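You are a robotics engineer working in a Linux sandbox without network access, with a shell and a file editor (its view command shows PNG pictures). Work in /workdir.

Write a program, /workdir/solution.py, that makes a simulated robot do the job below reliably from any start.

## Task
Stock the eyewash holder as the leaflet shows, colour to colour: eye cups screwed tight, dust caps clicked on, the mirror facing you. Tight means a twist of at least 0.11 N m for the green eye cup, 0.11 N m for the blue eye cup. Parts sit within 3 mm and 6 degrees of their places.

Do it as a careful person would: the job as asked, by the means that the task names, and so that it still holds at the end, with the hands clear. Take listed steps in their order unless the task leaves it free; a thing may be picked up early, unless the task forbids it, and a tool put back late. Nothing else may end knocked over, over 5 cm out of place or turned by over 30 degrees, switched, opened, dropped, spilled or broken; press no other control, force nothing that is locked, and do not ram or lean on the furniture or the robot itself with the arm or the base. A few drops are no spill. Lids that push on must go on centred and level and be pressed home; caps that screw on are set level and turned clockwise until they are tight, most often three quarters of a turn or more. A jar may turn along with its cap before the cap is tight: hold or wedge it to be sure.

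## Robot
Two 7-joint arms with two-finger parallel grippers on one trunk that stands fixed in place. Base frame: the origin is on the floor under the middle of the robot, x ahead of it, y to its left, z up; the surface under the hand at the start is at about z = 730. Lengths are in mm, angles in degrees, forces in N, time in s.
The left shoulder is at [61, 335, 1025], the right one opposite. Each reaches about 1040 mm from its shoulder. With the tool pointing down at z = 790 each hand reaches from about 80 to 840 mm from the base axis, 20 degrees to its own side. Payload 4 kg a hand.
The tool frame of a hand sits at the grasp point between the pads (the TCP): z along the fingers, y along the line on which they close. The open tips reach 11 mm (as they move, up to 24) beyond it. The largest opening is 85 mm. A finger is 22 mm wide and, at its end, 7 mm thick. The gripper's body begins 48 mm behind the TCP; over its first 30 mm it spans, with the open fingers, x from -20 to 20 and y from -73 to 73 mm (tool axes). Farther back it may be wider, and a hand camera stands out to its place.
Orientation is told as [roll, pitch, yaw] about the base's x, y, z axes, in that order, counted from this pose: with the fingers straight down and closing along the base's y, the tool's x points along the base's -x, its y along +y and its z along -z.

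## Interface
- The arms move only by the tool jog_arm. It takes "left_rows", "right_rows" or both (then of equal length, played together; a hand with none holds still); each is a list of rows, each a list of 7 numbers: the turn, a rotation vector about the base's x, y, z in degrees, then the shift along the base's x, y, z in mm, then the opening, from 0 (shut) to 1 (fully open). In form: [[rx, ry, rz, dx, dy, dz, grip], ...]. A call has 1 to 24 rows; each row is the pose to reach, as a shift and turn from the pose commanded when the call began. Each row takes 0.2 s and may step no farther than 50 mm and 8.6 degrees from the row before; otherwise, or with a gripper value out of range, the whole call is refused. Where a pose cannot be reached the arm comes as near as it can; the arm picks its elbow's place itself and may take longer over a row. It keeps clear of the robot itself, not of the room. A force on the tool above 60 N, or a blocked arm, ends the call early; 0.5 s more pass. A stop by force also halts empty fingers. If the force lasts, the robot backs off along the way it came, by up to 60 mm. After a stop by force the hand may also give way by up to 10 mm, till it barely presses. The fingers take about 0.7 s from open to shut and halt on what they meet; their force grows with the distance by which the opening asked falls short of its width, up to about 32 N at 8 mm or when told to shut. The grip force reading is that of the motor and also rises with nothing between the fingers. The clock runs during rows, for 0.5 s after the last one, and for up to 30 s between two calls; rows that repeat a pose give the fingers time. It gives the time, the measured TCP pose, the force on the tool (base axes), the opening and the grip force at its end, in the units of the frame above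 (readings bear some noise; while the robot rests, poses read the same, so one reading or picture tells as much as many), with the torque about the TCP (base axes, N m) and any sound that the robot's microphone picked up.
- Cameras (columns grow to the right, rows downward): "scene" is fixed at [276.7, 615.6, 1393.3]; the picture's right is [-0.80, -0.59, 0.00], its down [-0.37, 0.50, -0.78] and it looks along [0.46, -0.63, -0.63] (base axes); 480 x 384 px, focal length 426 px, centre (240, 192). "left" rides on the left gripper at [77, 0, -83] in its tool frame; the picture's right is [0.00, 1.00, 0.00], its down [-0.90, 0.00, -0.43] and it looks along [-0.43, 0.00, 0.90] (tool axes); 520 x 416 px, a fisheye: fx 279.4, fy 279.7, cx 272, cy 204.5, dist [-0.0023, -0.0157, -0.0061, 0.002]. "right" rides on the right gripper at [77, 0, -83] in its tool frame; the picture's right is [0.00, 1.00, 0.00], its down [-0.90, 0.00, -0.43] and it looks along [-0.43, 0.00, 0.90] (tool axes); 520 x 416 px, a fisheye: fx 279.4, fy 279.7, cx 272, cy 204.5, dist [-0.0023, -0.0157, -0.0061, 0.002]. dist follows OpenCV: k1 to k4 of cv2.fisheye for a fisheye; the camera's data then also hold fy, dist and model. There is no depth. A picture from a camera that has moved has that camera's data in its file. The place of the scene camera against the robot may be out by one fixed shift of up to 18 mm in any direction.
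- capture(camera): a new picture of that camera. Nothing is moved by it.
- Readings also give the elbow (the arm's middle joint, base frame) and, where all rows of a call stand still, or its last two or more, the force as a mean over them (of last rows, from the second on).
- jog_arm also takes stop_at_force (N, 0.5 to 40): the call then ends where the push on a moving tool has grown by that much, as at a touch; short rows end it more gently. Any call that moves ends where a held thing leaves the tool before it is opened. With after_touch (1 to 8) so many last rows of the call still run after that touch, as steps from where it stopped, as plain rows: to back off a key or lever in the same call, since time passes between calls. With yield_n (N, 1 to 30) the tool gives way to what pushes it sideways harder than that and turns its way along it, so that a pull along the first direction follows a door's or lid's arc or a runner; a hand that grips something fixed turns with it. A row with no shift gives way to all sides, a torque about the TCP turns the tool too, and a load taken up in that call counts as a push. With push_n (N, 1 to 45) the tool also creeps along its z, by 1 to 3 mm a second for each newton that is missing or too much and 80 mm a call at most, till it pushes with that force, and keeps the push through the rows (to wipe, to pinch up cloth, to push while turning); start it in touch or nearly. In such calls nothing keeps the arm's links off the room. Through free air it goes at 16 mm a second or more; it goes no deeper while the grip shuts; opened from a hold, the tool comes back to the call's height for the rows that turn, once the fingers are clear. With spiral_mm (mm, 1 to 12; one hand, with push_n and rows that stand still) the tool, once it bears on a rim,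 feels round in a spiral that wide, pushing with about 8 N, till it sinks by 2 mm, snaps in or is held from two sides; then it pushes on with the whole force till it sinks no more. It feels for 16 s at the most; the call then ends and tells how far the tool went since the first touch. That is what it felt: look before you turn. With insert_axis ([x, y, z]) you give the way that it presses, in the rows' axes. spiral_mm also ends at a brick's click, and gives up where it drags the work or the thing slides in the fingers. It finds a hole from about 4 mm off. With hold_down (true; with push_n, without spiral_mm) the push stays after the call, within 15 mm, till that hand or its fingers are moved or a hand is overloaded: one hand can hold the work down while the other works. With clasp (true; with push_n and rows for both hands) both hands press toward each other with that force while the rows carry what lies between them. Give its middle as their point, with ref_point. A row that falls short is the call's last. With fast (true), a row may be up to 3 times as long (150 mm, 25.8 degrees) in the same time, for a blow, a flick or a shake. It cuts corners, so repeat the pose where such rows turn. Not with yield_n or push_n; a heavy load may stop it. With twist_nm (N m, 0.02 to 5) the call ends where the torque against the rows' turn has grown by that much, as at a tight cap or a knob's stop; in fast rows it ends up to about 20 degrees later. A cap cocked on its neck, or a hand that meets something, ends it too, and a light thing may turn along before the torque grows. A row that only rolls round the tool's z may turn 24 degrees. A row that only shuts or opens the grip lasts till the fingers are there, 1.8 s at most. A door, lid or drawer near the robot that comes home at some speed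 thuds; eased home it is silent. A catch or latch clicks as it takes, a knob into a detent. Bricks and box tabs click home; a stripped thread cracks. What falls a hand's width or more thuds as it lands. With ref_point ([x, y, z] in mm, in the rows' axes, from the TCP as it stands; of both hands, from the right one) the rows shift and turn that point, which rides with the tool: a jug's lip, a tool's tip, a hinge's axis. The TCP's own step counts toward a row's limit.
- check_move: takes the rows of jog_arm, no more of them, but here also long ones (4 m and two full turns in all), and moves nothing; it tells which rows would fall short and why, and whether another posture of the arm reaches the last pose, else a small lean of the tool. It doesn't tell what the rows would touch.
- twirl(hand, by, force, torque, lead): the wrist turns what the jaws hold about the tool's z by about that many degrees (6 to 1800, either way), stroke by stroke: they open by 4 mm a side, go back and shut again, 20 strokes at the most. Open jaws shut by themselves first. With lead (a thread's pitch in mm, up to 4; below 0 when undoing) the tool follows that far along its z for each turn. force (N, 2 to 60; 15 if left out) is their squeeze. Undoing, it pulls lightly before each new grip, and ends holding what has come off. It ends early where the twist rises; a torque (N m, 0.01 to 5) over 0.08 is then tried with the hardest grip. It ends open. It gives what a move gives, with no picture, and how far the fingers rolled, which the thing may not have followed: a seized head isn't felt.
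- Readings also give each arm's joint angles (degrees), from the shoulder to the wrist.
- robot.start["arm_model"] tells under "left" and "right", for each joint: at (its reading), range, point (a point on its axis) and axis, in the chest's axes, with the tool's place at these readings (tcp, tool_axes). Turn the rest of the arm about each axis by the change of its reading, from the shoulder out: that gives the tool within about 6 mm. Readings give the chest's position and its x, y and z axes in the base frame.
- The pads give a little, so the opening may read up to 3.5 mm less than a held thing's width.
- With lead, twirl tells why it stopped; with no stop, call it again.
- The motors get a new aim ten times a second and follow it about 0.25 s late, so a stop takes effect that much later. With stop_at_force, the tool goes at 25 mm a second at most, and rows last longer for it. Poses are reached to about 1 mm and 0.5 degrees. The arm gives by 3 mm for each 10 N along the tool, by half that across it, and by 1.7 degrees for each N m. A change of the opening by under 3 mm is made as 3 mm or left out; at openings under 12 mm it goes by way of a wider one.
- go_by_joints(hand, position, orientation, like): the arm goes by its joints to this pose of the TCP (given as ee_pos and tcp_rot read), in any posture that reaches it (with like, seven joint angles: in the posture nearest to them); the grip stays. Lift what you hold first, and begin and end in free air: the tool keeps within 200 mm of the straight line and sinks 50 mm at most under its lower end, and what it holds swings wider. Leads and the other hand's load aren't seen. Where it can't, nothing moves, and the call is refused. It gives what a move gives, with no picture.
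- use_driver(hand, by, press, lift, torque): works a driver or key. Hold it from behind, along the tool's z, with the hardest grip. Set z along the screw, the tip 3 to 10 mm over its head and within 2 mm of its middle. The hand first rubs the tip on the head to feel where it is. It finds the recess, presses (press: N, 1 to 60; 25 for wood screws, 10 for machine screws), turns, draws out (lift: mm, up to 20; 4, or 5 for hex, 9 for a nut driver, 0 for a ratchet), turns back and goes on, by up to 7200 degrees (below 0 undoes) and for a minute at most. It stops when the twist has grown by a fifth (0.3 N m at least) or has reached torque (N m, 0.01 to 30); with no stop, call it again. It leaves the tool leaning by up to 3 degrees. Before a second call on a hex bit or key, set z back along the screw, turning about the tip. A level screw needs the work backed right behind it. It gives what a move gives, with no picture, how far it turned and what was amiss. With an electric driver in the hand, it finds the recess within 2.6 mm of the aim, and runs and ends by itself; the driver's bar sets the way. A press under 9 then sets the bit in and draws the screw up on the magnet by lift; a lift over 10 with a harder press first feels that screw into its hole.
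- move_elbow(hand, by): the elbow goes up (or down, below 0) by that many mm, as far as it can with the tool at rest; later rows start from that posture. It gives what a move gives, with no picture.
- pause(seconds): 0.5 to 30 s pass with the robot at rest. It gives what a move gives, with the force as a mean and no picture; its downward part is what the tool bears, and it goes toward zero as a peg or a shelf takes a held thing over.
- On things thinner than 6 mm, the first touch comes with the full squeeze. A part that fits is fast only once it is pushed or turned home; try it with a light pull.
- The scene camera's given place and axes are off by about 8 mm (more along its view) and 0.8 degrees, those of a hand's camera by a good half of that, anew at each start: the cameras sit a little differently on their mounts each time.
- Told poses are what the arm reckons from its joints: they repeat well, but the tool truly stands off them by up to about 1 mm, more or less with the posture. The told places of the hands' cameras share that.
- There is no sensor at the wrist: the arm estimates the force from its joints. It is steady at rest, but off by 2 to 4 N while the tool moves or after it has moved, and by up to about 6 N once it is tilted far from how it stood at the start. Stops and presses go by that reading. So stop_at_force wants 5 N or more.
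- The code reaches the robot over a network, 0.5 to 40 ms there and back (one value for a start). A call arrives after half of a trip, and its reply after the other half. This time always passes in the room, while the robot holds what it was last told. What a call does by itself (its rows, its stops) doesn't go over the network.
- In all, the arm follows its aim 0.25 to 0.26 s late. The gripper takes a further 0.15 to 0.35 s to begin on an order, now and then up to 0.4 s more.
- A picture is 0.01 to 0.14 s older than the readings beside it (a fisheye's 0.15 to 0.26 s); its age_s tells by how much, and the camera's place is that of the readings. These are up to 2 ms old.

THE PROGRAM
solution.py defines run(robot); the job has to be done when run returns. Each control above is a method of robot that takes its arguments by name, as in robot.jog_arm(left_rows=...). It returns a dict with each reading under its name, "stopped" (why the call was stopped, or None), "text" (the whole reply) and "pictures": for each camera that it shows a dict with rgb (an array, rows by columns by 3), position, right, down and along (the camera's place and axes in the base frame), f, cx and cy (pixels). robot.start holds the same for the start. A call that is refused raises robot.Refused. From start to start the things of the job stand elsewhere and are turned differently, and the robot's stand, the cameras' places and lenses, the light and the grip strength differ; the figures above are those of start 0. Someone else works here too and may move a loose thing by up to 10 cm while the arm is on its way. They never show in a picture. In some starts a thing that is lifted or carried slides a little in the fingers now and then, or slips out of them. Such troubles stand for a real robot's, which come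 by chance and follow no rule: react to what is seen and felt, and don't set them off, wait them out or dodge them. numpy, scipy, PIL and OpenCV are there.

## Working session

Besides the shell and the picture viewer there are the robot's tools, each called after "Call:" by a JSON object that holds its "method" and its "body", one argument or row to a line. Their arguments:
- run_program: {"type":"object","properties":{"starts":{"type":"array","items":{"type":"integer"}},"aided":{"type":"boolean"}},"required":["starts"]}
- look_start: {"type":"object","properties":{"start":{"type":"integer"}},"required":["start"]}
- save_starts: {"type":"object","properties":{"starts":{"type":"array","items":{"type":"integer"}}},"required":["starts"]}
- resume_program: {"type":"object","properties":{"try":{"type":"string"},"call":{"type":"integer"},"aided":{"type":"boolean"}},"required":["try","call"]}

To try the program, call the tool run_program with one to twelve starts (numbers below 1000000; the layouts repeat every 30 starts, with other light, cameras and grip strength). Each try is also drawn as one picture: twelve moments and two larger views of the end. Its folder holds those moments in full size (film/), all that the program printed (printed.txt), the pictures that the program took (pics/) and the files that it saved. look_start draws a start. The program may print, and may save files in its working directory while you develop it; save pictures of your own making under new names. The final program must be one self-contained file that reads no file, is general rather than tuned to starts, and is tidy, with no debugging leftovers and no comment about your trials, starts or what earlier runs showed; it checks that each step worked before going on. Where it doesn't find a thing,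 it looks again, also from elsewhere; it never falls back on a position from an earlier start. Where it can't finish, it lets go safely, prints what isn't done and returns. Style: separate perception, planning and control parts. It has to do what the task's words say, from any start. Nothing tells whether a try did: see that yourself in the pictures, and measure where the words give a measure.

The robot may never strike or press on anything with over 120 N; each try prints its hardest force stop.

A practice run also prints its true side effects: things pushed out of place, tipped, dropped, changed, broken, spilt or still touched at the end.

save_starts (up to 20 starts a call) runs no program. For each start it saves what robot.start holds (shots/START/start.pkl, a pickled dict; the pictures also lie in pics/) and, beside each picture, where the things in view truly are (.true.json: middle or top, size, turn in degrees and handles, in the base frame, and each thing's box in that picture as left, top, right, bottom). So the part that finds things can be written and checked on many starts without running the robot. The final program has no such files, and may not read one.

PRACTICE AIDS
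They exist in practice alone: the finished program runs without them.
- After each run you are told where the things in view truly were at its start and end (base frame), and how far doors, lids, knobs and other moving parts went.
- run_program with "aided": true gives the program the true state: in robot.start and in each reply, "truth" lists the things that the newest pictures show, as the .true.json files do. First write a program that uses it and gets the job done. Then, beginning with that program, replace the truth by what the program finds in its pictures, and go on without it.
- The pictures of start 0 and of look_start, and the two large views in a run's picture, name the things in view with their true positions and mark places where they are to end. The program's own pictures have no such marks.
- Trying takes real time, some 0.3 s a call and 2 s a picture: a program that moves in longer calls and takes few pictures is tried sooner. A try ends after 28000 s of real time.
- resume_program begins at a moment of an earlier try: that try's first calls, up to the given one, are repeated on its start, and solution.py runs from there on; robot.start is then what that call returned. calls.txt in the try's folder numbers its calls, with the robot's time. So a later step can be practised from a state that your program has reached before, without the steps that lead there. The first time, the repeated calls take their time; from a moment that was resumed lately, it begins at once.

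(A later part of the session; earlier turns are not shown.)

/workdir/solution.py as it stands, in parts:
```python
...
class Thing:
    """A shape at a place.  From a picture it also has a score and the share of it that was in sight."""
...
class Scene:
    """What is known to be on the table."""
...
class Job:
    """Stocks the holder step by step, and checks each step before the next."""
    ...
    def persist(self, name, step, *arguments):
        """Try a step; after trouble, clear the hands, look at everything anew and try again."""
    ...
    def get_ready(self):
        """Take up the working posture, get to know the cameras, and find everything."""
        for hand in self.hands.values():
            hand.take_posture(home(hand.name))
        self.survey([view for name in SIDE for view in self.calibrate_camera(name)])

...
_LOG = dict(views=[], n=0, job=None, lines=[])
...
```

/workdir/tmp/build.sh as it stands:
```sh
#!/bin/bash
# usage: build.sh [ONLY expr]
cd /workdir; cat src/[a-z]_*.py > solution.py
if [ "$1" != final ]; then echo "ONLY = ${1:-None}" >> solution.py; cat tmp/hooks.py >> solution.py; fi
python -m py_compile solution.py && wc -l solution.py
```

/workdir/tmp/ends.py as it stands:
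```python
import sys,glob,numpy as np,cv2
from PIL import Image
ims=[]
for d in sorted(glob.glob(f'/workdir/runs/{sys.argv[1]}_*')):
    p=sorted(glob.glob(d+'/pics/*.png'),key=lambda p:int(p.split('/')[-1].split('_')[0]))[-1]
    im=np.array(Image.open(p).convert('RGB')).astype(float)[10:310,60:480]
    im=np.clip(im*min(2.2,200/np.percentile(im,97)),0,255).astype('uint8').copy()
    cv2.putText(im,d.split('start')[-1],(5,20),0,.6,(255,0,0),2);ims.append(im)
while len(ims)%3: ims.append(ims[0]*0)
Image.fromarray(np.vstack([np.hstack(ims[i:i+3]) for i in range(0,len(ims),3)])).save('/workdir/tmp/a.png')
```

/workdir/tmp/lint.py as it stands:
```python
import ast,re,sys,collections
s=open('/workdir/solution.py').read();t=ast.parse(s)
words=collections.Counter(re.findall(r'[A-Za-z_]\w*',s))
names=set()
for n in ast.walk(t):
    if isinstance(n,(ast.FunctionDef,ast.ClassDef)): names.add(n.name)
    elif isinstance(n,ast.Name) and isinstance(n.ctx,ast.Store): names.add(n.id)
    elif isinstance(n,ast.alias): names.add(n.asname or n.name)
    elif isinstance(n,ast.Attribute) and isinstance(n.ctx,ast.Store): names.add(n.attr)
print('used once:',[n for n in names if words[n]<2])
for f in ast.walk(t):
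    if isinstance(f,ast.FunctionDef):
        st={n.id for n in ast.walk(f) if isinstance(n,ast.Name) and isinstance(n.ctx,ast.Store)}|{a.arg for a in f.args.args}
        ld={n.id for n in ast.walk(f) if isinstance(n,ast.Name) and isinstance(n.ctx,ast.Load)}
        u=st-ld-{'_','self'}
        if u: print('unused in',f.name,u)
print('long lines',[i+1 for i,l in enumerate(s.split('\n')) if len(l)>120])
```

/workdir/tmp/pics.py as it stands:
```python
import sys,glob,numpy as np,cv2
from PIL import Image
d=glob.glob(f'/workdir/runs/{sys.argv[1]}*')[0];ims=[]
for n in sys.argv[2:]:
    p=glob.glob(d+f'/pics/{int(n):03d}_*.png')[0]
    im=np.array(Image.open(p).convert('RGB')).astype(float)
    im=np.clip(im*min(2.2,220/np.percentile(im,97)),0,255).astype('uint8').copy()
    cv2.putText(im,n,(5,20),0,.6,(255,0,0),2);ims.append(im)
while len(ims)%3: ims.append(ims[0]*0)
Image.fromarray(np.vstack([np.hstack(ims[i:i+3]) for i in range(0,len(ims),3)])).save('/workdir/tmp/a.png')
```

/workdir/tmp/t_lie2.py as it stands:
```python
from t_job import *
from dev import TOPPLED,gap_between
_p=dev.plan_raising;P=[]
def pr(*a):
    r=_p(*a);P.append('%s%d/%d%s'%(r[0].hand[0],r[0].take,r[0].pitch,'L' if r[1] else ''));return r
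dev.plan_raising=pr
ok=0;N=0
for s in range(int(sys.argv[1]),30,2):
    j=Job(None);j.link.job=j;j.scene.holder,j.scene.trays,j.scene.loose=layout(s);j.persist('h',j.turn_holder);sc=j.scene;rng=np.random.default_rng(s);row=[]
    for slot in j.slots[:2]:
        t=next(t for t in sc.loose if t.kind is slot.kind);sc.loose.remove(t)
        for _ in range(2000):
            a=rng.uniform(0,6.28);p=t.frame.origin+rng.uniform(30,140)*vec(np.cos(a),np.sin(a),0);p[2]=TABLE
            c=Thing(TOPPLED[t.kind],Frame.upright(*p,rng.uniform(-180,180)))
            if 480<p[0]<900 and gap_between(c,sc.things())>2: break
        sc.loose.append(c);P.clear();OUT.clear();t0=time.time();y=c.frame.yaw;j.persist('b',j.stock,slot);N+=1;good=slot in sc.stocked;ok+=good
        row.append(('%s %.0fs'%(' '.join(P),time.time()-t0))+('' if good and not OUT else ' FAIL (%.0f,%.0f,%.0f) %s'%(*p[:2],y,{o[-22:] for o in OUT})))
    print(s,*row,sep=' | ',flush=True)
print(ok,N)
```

```bash
cd /workdir && for s in 955 605 929; do echo == $s; grep -h "choose.*\(cup\|cap\)\|screw\|CALL\|follow .*\(cup\|cap\).* 734\|feel.*True" runs/054_start$s/log.txt | cut -c1-190; done; python tmp/ends.py 054
```

```text
== 955
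[61 t=106 v11]   feel left True target [596.8  55.4 815.9] at [596.4  55.2 822.8] F [-1.2, 0.2, -1.2]
[91 t=149 v16]   feel right True target [ 596.3 -170.1  816.6] at [ 596.4 -169.7  823.4] F [-1.6, -1.0, 0.1]
[95 t=153 v17] choose green eye cup [524.7 164.6 734. ] Transfer(handling=5, hand='left', pitch=0, take=75, put=70, cost=-55.99697238925005)
[100 t=161 v18]   follow green dust cap True score 0.70 sight 1.00 [449.8 176.6 734. ] d [ 0.4 -0.2] yaw -95.3
[100 t=161 v18]   follow green eye cup True score 0.34 sight 1.00 [525.2 164.2 734. ] d [ 0.5 -0.4] yaw -95.3
[120 t=184 v21]   feel left True target [596.5  55.1 901.6] at [597.7  54.9 908. ] F [-0.3, -1.8, 3.4]
[128 t=260 v21] CALL twirl the twist at the wrist rose to the torque asked for None
[128 t=260 v21]   screw (692.0, True) [597.7  54.  901.4]
[130 t=262 v21]   feel left True target [597.7  54.  913.4] at [597.6  54.5 903. ] F [0.4, -1.5, 0.0]
[143 t=285 v22] choose blue eye cup [ 556.2 -273.6  734. ] Transfer(handling=5, hand='right', pitch=0, take=115, put=110, cost=-55.98899828276027)
[147 t=291 v23]   follow blue dust cap True score 0.66 sight 0.79 [ 482.8 -271.9  734. ] d [-0.9  0.3] yaw -96.9
[147 t=291 v23]   follow blue eye cup True score 0.55 sight 1.00 [ 556.3 -276.6  734. ] d [ 0. -3.] yaw -96.9
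[169 t=316 v26]   feel right True target [ 596.1 -170.1  902.3] at [ 597.4 -169.8  908.5] F [-0.4, -1.2, 0.3]
[176 t=389 v26] CALL twirl the twist at the wrist rose to the torque asked for None
[176 t=389 v26]   screw (692.0, True) [ 595.6 -170.3  903.3]
[178 t=392 v26]   feel right True target [ 595.6 -170.3  915.3] at [ 596.3 -170.9  906.3] F [-0.8, -1.0, -1.4]
[191 t=414 v27] choose green dust cap [449.8 176.6 734. ] Transfer(handling=5, hand='left', pitch=0, take=75, put=70, cost=-50.888960784684606)
[195 t=420 v28]   follow green dust cap True score 0.65 sight 1.00 [449.2 176.7 734. ] d [-0.7  0.1] yaw -95.3
[213 t=441 v31]   feel left True target [598.6  55.2 905.9] at [597.8  54.8 913. ] F [-0.5, -0.8, 3.5]
[218 t=447 v31]   feel left True target [598.9  55.1 923.7] at [599.6  55.3 930. ] F [-0.5, -1.6, 3.1]
[225 t=453 v31] CALL jog_arm None snap
[229 t=457 v32] choose blue dust cap [ 482.8 -271.9  734. ] Transfer(handling=5, hand='right', pitch=0, take=115, put=110, cost=-50.88145060988916)
[233 t=463 v33]   follow blue dust cap True score 0.71 sight 1.00 [ 482.2 -271.4  734. ] d [-0.6  0.5] yaw -96.9
[252 t=485 v36]   feel right True target [ 597.  -170.8  906.1] at [ 597.1 -170.1  913.3] F [0.7, -1.9, 0.6]
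[257 t=491 v36]   feel right True target [ 596.6 -170.   923.7] at [ 595.6 -169.7  930.7] F [-0.2, -1.5, 1.3]
[261 t=494 v36] CALL jog_arm None snap
== 605
[65 t=109 v11]   feel left True target [597.6 115.2 816.5] at [597.3 114.9 822.5] F [-2.3, -0.8, 0.8]
[99 t=155 v16]   feel right True target [ 597.5 -106.1  816.9] at [ 597.7 -106.   823.3] F [-1.3, 0.6, 0.0]
[103 t=159 v17] choose green eye cup [602.  253.3 734. ] Transfer(handling=5, hand='left', pitch=0, take=70, put=70, cost=-55.99873301196315)
[107 t=166 v18]   follow green dust cap True score 0.54 sight 1.00 [526.8 256.3 734. ] d [-0.3 -1.4] yaw -89.9
[107 t=166 v18]   follow green eye cup True score 0.60 sight 1.00 [600.5 252.5 734. ] d [-1.5 -0.8] yaw -89.9
[127 t=188 v21]   feel left True target [597.4 115.8 901.8] at [598.6 115.2 908.2] F [0.9, -1.6, 2.0]
[134 t=263 v21] CALL twirl the twist at the wrist rose to the torque asked for None
[134 t=263 v21]   screw (692.0, True) [598.2 116.  902.4]
[136 t=266 v21]   feel left True target [598.2 116.  914.4] at [597.3 116.1 902.7] F [0.5, 0.6, 0.2]
[149 t=288 v22] choose blue eye cup [ 545.6 -235.   734. ] Transfer(handling=5, hand='right', pitch=0, take=110, put=110, cost=-55.99939206589257)
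[153 t=294 v23]   follow blue dust cap True score 0.72 sight 1.00 [ 472.4 -239.6  734. ] d [-0.4  0. ] yaw -90.1
[153 t=294 v23]   follow blue eye cup True score 0.50 sight 1.00 [ 546.  -235.6  734. ] d [ 0.3 -0.7] yaw -90.1
[171 t=314 v26]   feel right True target [ 598.2 -107.   901.9] at [ 598.5 -106.9  908.7] F [-0.7, 0.6, 2.0]
[177 t=386 v26] CALL twirl the twist at the wrist rose to the torque asked for None
[177 t=386 v26]   screw (682.0, True) [ 599.7 -105.5  904.6]
[179 t=389 v26]   feel right True target [ 599.7 -105.5  916.6] at [ 599.7 -105.4  904.6] F [-0.4, 0.5, -0.7]
[191 t=410 v27] choose green dust cap [526.8 256.3 734. ] Transfer(handling=5, hand='left', pitch=0, take=70, put=70, cost=-50.89095007307475)
[195 t=416 v28]   follow green dust cap True score 0.60 sight 1.00 [526.  256.5 734. ] d [-0.8  0.2] yaw -89.9
[200 t=421 v29] choose green dust cap [526.  256.5 734. ] Transfer(handling=5, hand='left', pitch=0, take=70, put=70, cost=-50.89095007307475)
[203 t=424 v30]   follow green dust cap True score 0.00 sight 1.00 [622.  251.4 734. ] d [96.  -5.1] yaw -89.9
[203 t=424 v30] choose green dust cap [622.  251.4 734. ] Transfer(handling=5, hand='left', pitch=0, take=45, put=70, cost=-50.766790957109535)
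[207 t=428 v31]   follow green dust cap True score 0.73 sight 1.00 [622.  251.3 734. ] d [ 0. -0.] yaw -89.9
[222 t=446 v34]   feel left True target [597.  117.2 905.7] at [597.4 116.2 912.9] F [-0.1, -1.2, 3.7]
[227 t=452 v34]   feel left True target [597.4 116.2 923.7] at [597.4 116.5 930.9] F [0.1, 1.2, 1.5]
[232 t=456 v34] CALL jog_arm None snap
[236 t=459 v35] choose blue dust cap [ 472.4 -239.6  734. ] Transfer(handling=5, hand='right', pitch=0, take=110, put=110, cost=-50.89195339786089)
[241 t=466 v36]   follow blue dust cap True score 0.60 sight 1.00 [ 472.  -239.5  734. ] d [-0.4  0.1] yaw -90.1
[263 t=490 v39]   feel right True target [ 599.5 -106.   905.9] at [ 599.8 -105.7  913.1] F [-1.5, 0.5, 0.7]
[268 t=496 v39]   feel right True target [ 599.1 -106.5  923.7] at [ 598.9 -106.7  931.2] F [-0.7, 0.4, 1.0]
[272 t=500 v39] CALL jog_arm None snap
== 929
[62 t=107 v11]   feel left True target [596.5  73.5 817.2] at [597.1  72.9 823.5] F [-0.9, 0.4, -2.0]
[71 t=119 v13]   follow blue eye cup True score 0.42 sight 0.95 [ 622.4 -357.3  734. ] d [-0.3 -3.7] yaw -97.0
[98 t=156 v16]   feel right True target [ 597.  -150.6  816.3] at [ 598.  -150.2  823. ] F [-0.8, -1.0, -2.2]
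[102 t=161 v17] choose green eye cup [600.4 199.1 734. ] Transfer(handling=5, hand='left', pitch=0, take=70, put=70, cost=-55.99750806943087)
[106 t=167 v18]   follow green dust cap True score 0.68 sight 0.84 [526.2 203.1 734. ] d [-0.7  0.6] yaw -89.5
[106 t=167 v18]   follow green eye cup True score 0.61 sight 1.00 [599.7 199.9 734. ] d [-0.7  0.8] yaw -89.5
[128 t=191 v21]   feel left True target [597.2  74.8 901.5] at [598.5  73.5 907.8] F [0.3, -1.4, 0.8]
[135 t=263 v21] CALL twirl the twist at the wrist rose to the torque asked for None
[135 t=263 v21]   screw (692.0, True) [598.8  73.7 903.3]
[137 t=266 v21]   feel left True target [598.8  73.7 915.3] at [598.4  74.2 904.8] F [0.6, 0.6, -1.4]
[149 t=287 v22] choose blue eye cup [ 622.4 -357.3  734. ] Transfer(handling=5, hand='right', pitch=0, take=115, put=110, cost=-55.98945470377168)
[154 t=294 v23]   follow blue dust cap True score 0.73 sight 0.81 [ 548.4 -352.7  734. ] d [-0.5  0.2] yaw -97.0
[154 t=294 v23]   follow blue eye cup True score 0.51 sight 1.00 [ 621.7 -357.8  734. ] d [-0.7 -0.4] yaw -97.0
[176 t=318 v26]   feel right True target [ 598.  -149.9  902.4] at [ 598.6 -149.8  908.9] F [-0.5, 0.5, 1.7]
[182 t=391 v26] CALL twirl the twist at the wrist rose to the torque asked for None
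[182 t=391 v26]   screw (692.0, True) [ 598.5 -149.8  904.7]
[184 t=394 v26]   feel right True target [ 598.5 -149.8  916.7] at [ 598.3 -150.2  905.6] F [-0.7, 0.9, -1.8]
[196 t=415 v27] choose green dust cap [526.2 203.1 734. ] Transfer(handling=5, hand='left', pitch=0, take=70, put=70, cost=-50.890204159548894)
[200 t=421 v28]   follow green dust cap True score 0.62 sight 1.00 [525.8 203.5 734. ] d [-0.4  0.4] yaw -89.5
[222 t=445 v31]   feel left True target [597.9  74.5 905.6] at [597.9  73.8 912.5] F [0.7, 0.1, 1.7]
[227 t=451 v31]   feel left True target [599.   73.7 923.7] at [599.3  74.4 929.6] F [0.1, -0.2, 1.2]
[231 t=455 v31] CALL jog_arm None snap
[235 t=458 v32] choose blue dust cap [ 548.4 -352.7  734. ] Transfer(handling=5, hand='right', pitch=0, take=115, put=110, cost=-50.88204475400444)
[240 t=465 v33]   follow blue dust cap True score 0.77 sight 1.00 [ 548.2 -353.   734. ] d [-0.2 -0.3] yaw -97.0
[262 t=489 v36]   feel right True target [ 598.5 -149.9  906.7] at [ 598.7 -150.   913.6] F [-0.5, -0.4, 1.7]
[267 t=495 v36]   feel right True target [ 599.  -150.2  923.7] at [ 599.3 -150.   930.1] F [-0.5, 0.0, 1.4]
[270 t=498 v36] CALL jog_arm None snap
```

View /workdir/tmp/a.png

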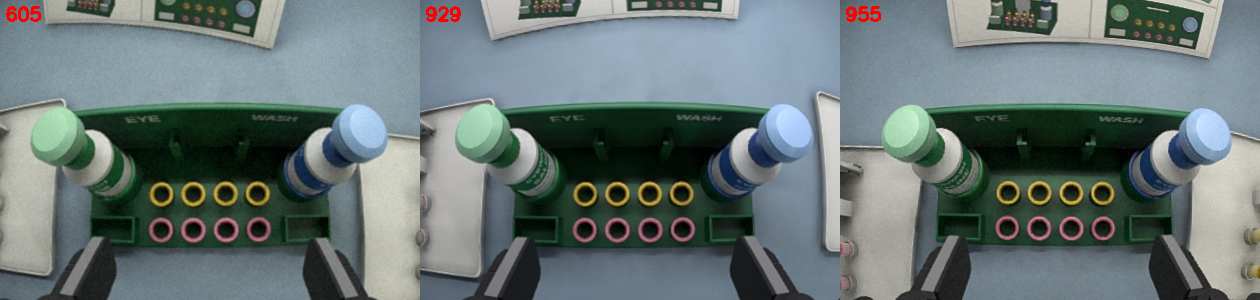

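```bash
cd /workdir && tmp/build.sh "[0,1,2,3,4,5,6,7,8,9,10,11,12,13,14,15,16]" && cat >> solution.py <<'E'

_fh = Scene.find_holder
def _fh2(self, views, *a):
    r = _fh(self, views, *a)
    if r and not self.stocked:
        for s in _LOG['job'].slots[:5]: self.stocked[s] = Thing(s.kind, self.holder.frame @ s.seat)
    return r
Scene.find_holder = _fh2
def _w(self):
    self.get_ready(); self.persist('cap', self.stock, self.slots[5])
Job.work = _w
E
sed -n 265,272p runs/053_start955/calls.txt
```

```text
2210 solution.py
265 489.2 s pause
266 489.2 s capture
267 490.9 s jog_arm
268 491.9 s pause
269 491.9 s capture
270 496.6 s jog_arm
271 497.6 s pause
272 497.6 s capture
```

Call:
{"method": "resume_program", "body": {
  "try": "053_start955",
  "call": 268
}}

```text
start 955: the program ran to its end; ended at 567 s after 54 calls; force stops 0; side effects: none; picture: runs/055_start955/film.png
truly, at the start (base frame, mm): eyewash holder middle [598.0, -58.0, 786.0], turned -152.0 degrees; green eyewash bottle middle [778.0, 270.0, 795.0], turned -16.0 degrees; pink pod middle [447.0, 243.0, 775.0], turned -95.0 degrees; pink pod middle [452.0, 292.0, 775.0], turned -95.0 degrees; pink pod middle [497.0, 238.0, 775.0], turned -95.0 degrees; pink pod middle [502.0, 288.0, 775.0], turned -95.0 degrees; eye pad pack middle [557.0, 260.0, 765.0], turned -95.0 degrees; blue eyewash bottle middle [634.0, -369.0, 799.0], turned -115.0 degrees; yellow pod middle [465.0, -336.0, 775.0], turned -97.0 degrees; yellow pod middle [459.0, -386.0, 775.0], turned -97.0 degrees; yellow pod middle [515.0, -342.0, 775.0], turned -97.0 degrees; yellow pod middle [509.0, -392.0, 775.0], turned -97.0 degrees; eye pad pack middle [569.0, -377.0, 765.0], turned -97.0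 degrees; mirror middle [614.0, 260.0, 793.0], turned -95.0 degrees; green eye cup middle [522.0, 165.0, 755.0], turned -95.0 degrees; green dust cap middle [449.0, 176.0, 743.0], turned -95.0 degrees
truly, at the end (base frame, mm): eyewash holder middle [582.0, -57.0, 786.0], turned -90.0 degrees; green eyewash bottle middle [599.0, 55.0, 803.0], turned 29.0 degrees; pink pod middle [447.0, 243.0, 775.0], turned -95.0 degrees; pink pod middle [452.0, 292.0, 775.0], turned -95.0 degrees; pink pod middle [497.0, 238.0, 775.0], turned -95.0 degrees; pink pod middle [502.0, 288.0, 775.0], turned -95.0 degrees; eye pad pack middle [557.0, 260.0, 765.0], turned -95.0 degrees; blue eyewash bottle middle [597.0, -170.0, 803.0], turned -93.0 degrees; yellow pod middle [465.0, -336.0, 775.0], turned -97.0 degrees; yellow pod middle [459.0, -386.0, 775.0], turned -97.0 degrees; yellow pod middle [515.0, -342.0, 775.0], turned -97.0 degrees; yellow pod middle [509.0, -392.0, 775.0], turned -97.0 degrees; eye pad pack middle [569.0, -377.0, 765.0], turned -97.0 degrees; mirror middle [614.0, 260.0, 793.0], turned -95.0 degrees; green eye cup middle [599.0, 55.0, 875.0], turned -90.0 degrees; green dust cap middle [599.0, 55.0, 896.0], turned -76.0 degrees
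Not done: mirror, yellow pod 1, yellow pod 2, yellow pod 3, yellow pod 4, pink pod 1, pink pod 2, pink pod 3, pink pod 4, eye pad pack 1, eye pad pack 2
time 567.2 cpu 13
```

```bash
cd /workdir && cut -c1-190 runs/055_start955/log.txt | tail -32; ls runs/055_start955/pics/*.png | tail -7 | sed 's/.*\///; s/_.*//' | tail -6 | xargs python tmp/pics.py 055_start955
```

```text
[1 t=495 v-1]   posture left
[2 t=498 v-1]   posture right
[11 t=508 v2] calibrate 3 [-3.9 -1.9  0.2 -0.2 -0.3 -0.2] score 0.90
[20 t=519 v5] calibrate 3 [-3.5  2.3 -4.  -0.3 -0.1  0. ] score 0.95
[20 t=519 v5] survey [('holder', [583.0, -57.0], -90, 1.0), ('green bottle', [601.0, 55.0], -90, 1.0), ('blue bottle', [600.0, -169.0], -90, 1.0), ('green eye cup', [601.0, 55.0], -90, 1.0),
[20 t=519 v5] choose blue dust cap [ 463.5 -294.8  734. ] Transfer(handling=5, hand='right', pitch=0, take=45, put=110, cost=15.468235526360896)
[23 t=532 v6]   follow yellow pod True score 0.77 sight 1.00 [ 515.9 -342.3  734. ] d [-1.  -0.1] yaw -96.9
[23 t=532 v6]   follow yellow pod True score 0.82 sight 1.00 [ 466.7 -336.4  734. ] d [-0.6 -0.1] yaw -96.9
[23 t=532 v6]   follow yellow pod True score 0.77 sight 1.00 [ 509.9 -391.8  734. ] d [-0.8 -0. ] yaw -96.9
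[23 t=532 v6]   follow yellow pod True score 0.77 sight 1.00 [ 460.6 -385.7  734. ] d [-0.6 -0.1] yaw -96.9
[23 t=532 v6]   follow blue dust cap True score 0.74 sight 1.00 [ 462.6 -295.2  734. ] d [-0.9 -0.4] yaw -96.9
[25 t=536 v6]   feel right False target [ 462.6 -295.2  759.4] at [ 462.5 -295.1  759.4] F [0.7, -0.7, 0.8]
[27 t=536 v7]   bring miss [-0.1  0.2] cmd-meas [ 0.1 -0.1  0.1]
[28 t=538 v7]   grip right 0.0 -> 41.5
[33 t=545 v8]   follow holder True score 0.57 sight 0.82 [582.  -57.9 730. ] d [-1.4 -0.7] yaw -90.2
[33 t=545 v8]   follow blue eye cup True score 0.64 sight 0.82 [ 598.1 -170.7  854. ] d [-0.4 -0.7] yaw -90.2
[33 t=545 v8]   inhand True
[36 t=548 v9]   follow holder True score 0.60 sight 0.83 [581.9 -58.  730. ] d [-0.1 -0.1] yaw -90.3
[36 t=548 v9]   follow blue eye cup True score 0.61 sight 0.66 [ 598.  -170.6  854. ] d [0.2 0.2] yaw -90.3
[36 t=548 v9]   inhand True
[39 t=551 v9]   bring miss [-0.2 -0. ] cmd-meas [-0.6  0.2 -0.3]
[40 t=552 v9]   feel right True target [ 597.2 -170.5  905.8] at [ 597.6 -171.2  913.2] F [0.0, -0.3, 1.1]
[41 t=554 v9]   grip right 54 -> 54.5
[44 t=557 v9]   grip right 0 -> 0.0
[45 t=558 v9]   feel right True target [ 598.  -170.6  923.7] at [ 598.  -170.2  930.9] F [-1.2, -1.3, 0.5]
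[48 t=561 v9] CALL jog_arm None snap
[49 t=562 v9]   press done [ 597.1 -170.   933.7]
[52 t=564 v10]   follow holder True score 0.54 sight 0.84 [581.8 -57.9 730. ] d [-0.1  0.1] yaw -90.3
[52 t=564 v10]   follow blue dust cap True score 0.80 sight 0.79 [ 598.1 -170.3  886.5] d [0.1 0.2] yaw -90.3
[52 t=564 v10] PRINT The blue dust cap is in place.
[54 t=567 v10] PRINT Not done: mirror, yellow pod 1, yellow pod 2, yellow pod 3, yellow pod 4, pink pod 1, pink pod 2, pink pod 3, pink pod 4, eye pad pack 1, eye pad pack 2
```

View /workdir/tmp/a.png

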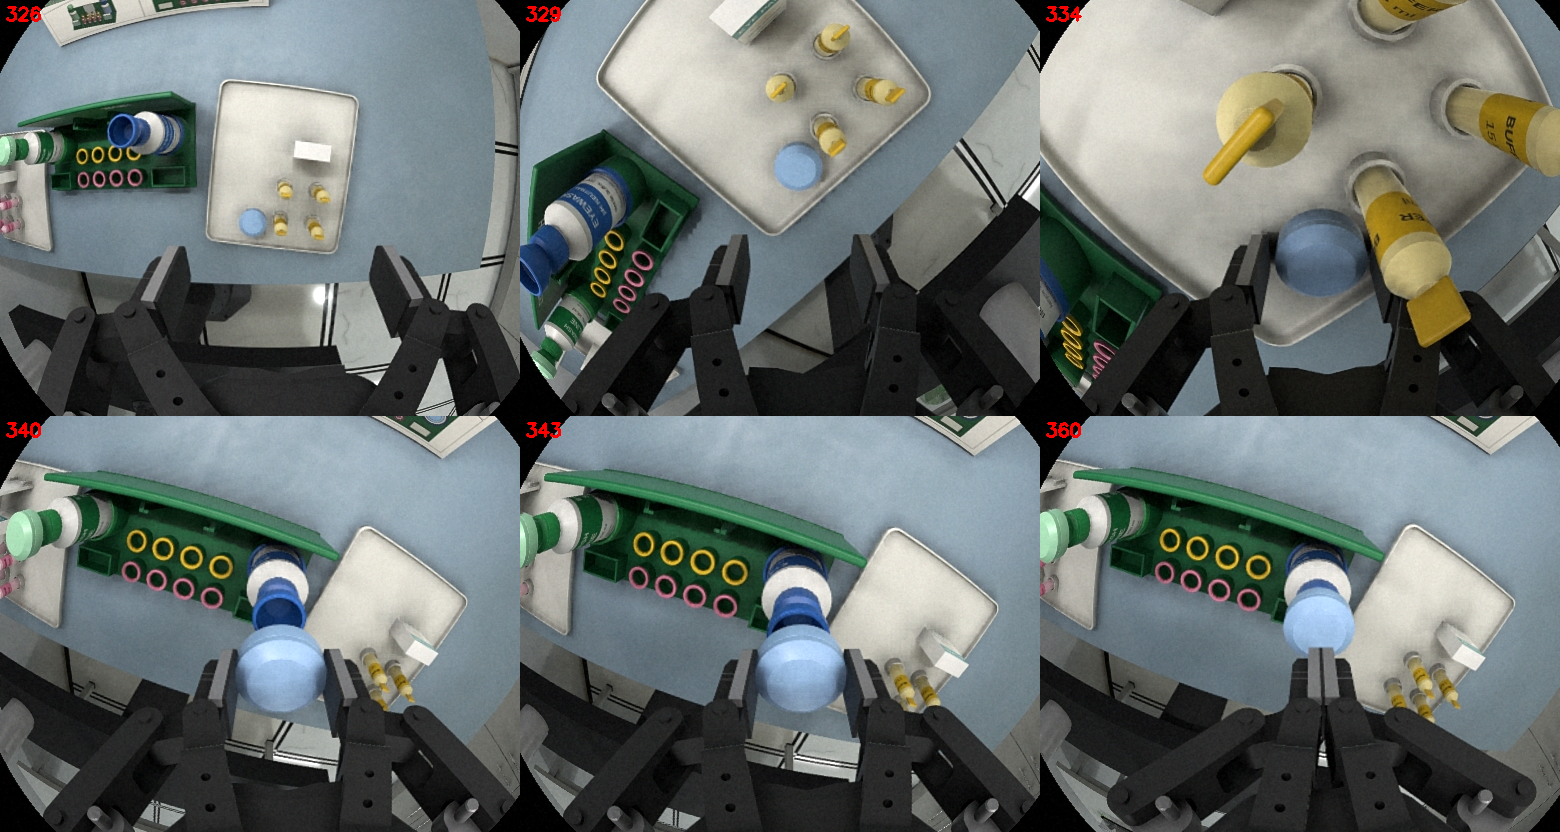

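```bash
cd /workdir && export OMP_NUM_THREADS=1 && (python tmp/t_lie2.py 0 2>&1| tail -3 | cut -c1-200 &  python tmp/t_lie2.py 1 2>&1 | tail -3| cut -c1-200; wait); tmp/build.sh final && python tmp/lint.py; cp solution.py tmp/final_v6.py; rm -rf tmp/src_v6; cp -r src tmp/src_v6; grep -n "6.0))" solution.py | head -3
```

```text
26 | l75/-28 1s | r90/30L l90/-35 1s
28 |  0s FAIL (897,312,175) {' hand can stand it up.'} | r121/-30L r90/-35 1s
29 30
27 | l90/0L l90/-28 1s | r90/0L l90/-45 2s
29 | l105/-45 1s | r270/0L l90/-45 3s
30 30
2134 solution.py
used once: ['__matmul__']
long lines []
1312:        grips.append((CRAMPED[part.kind], 0, 6.0))
```

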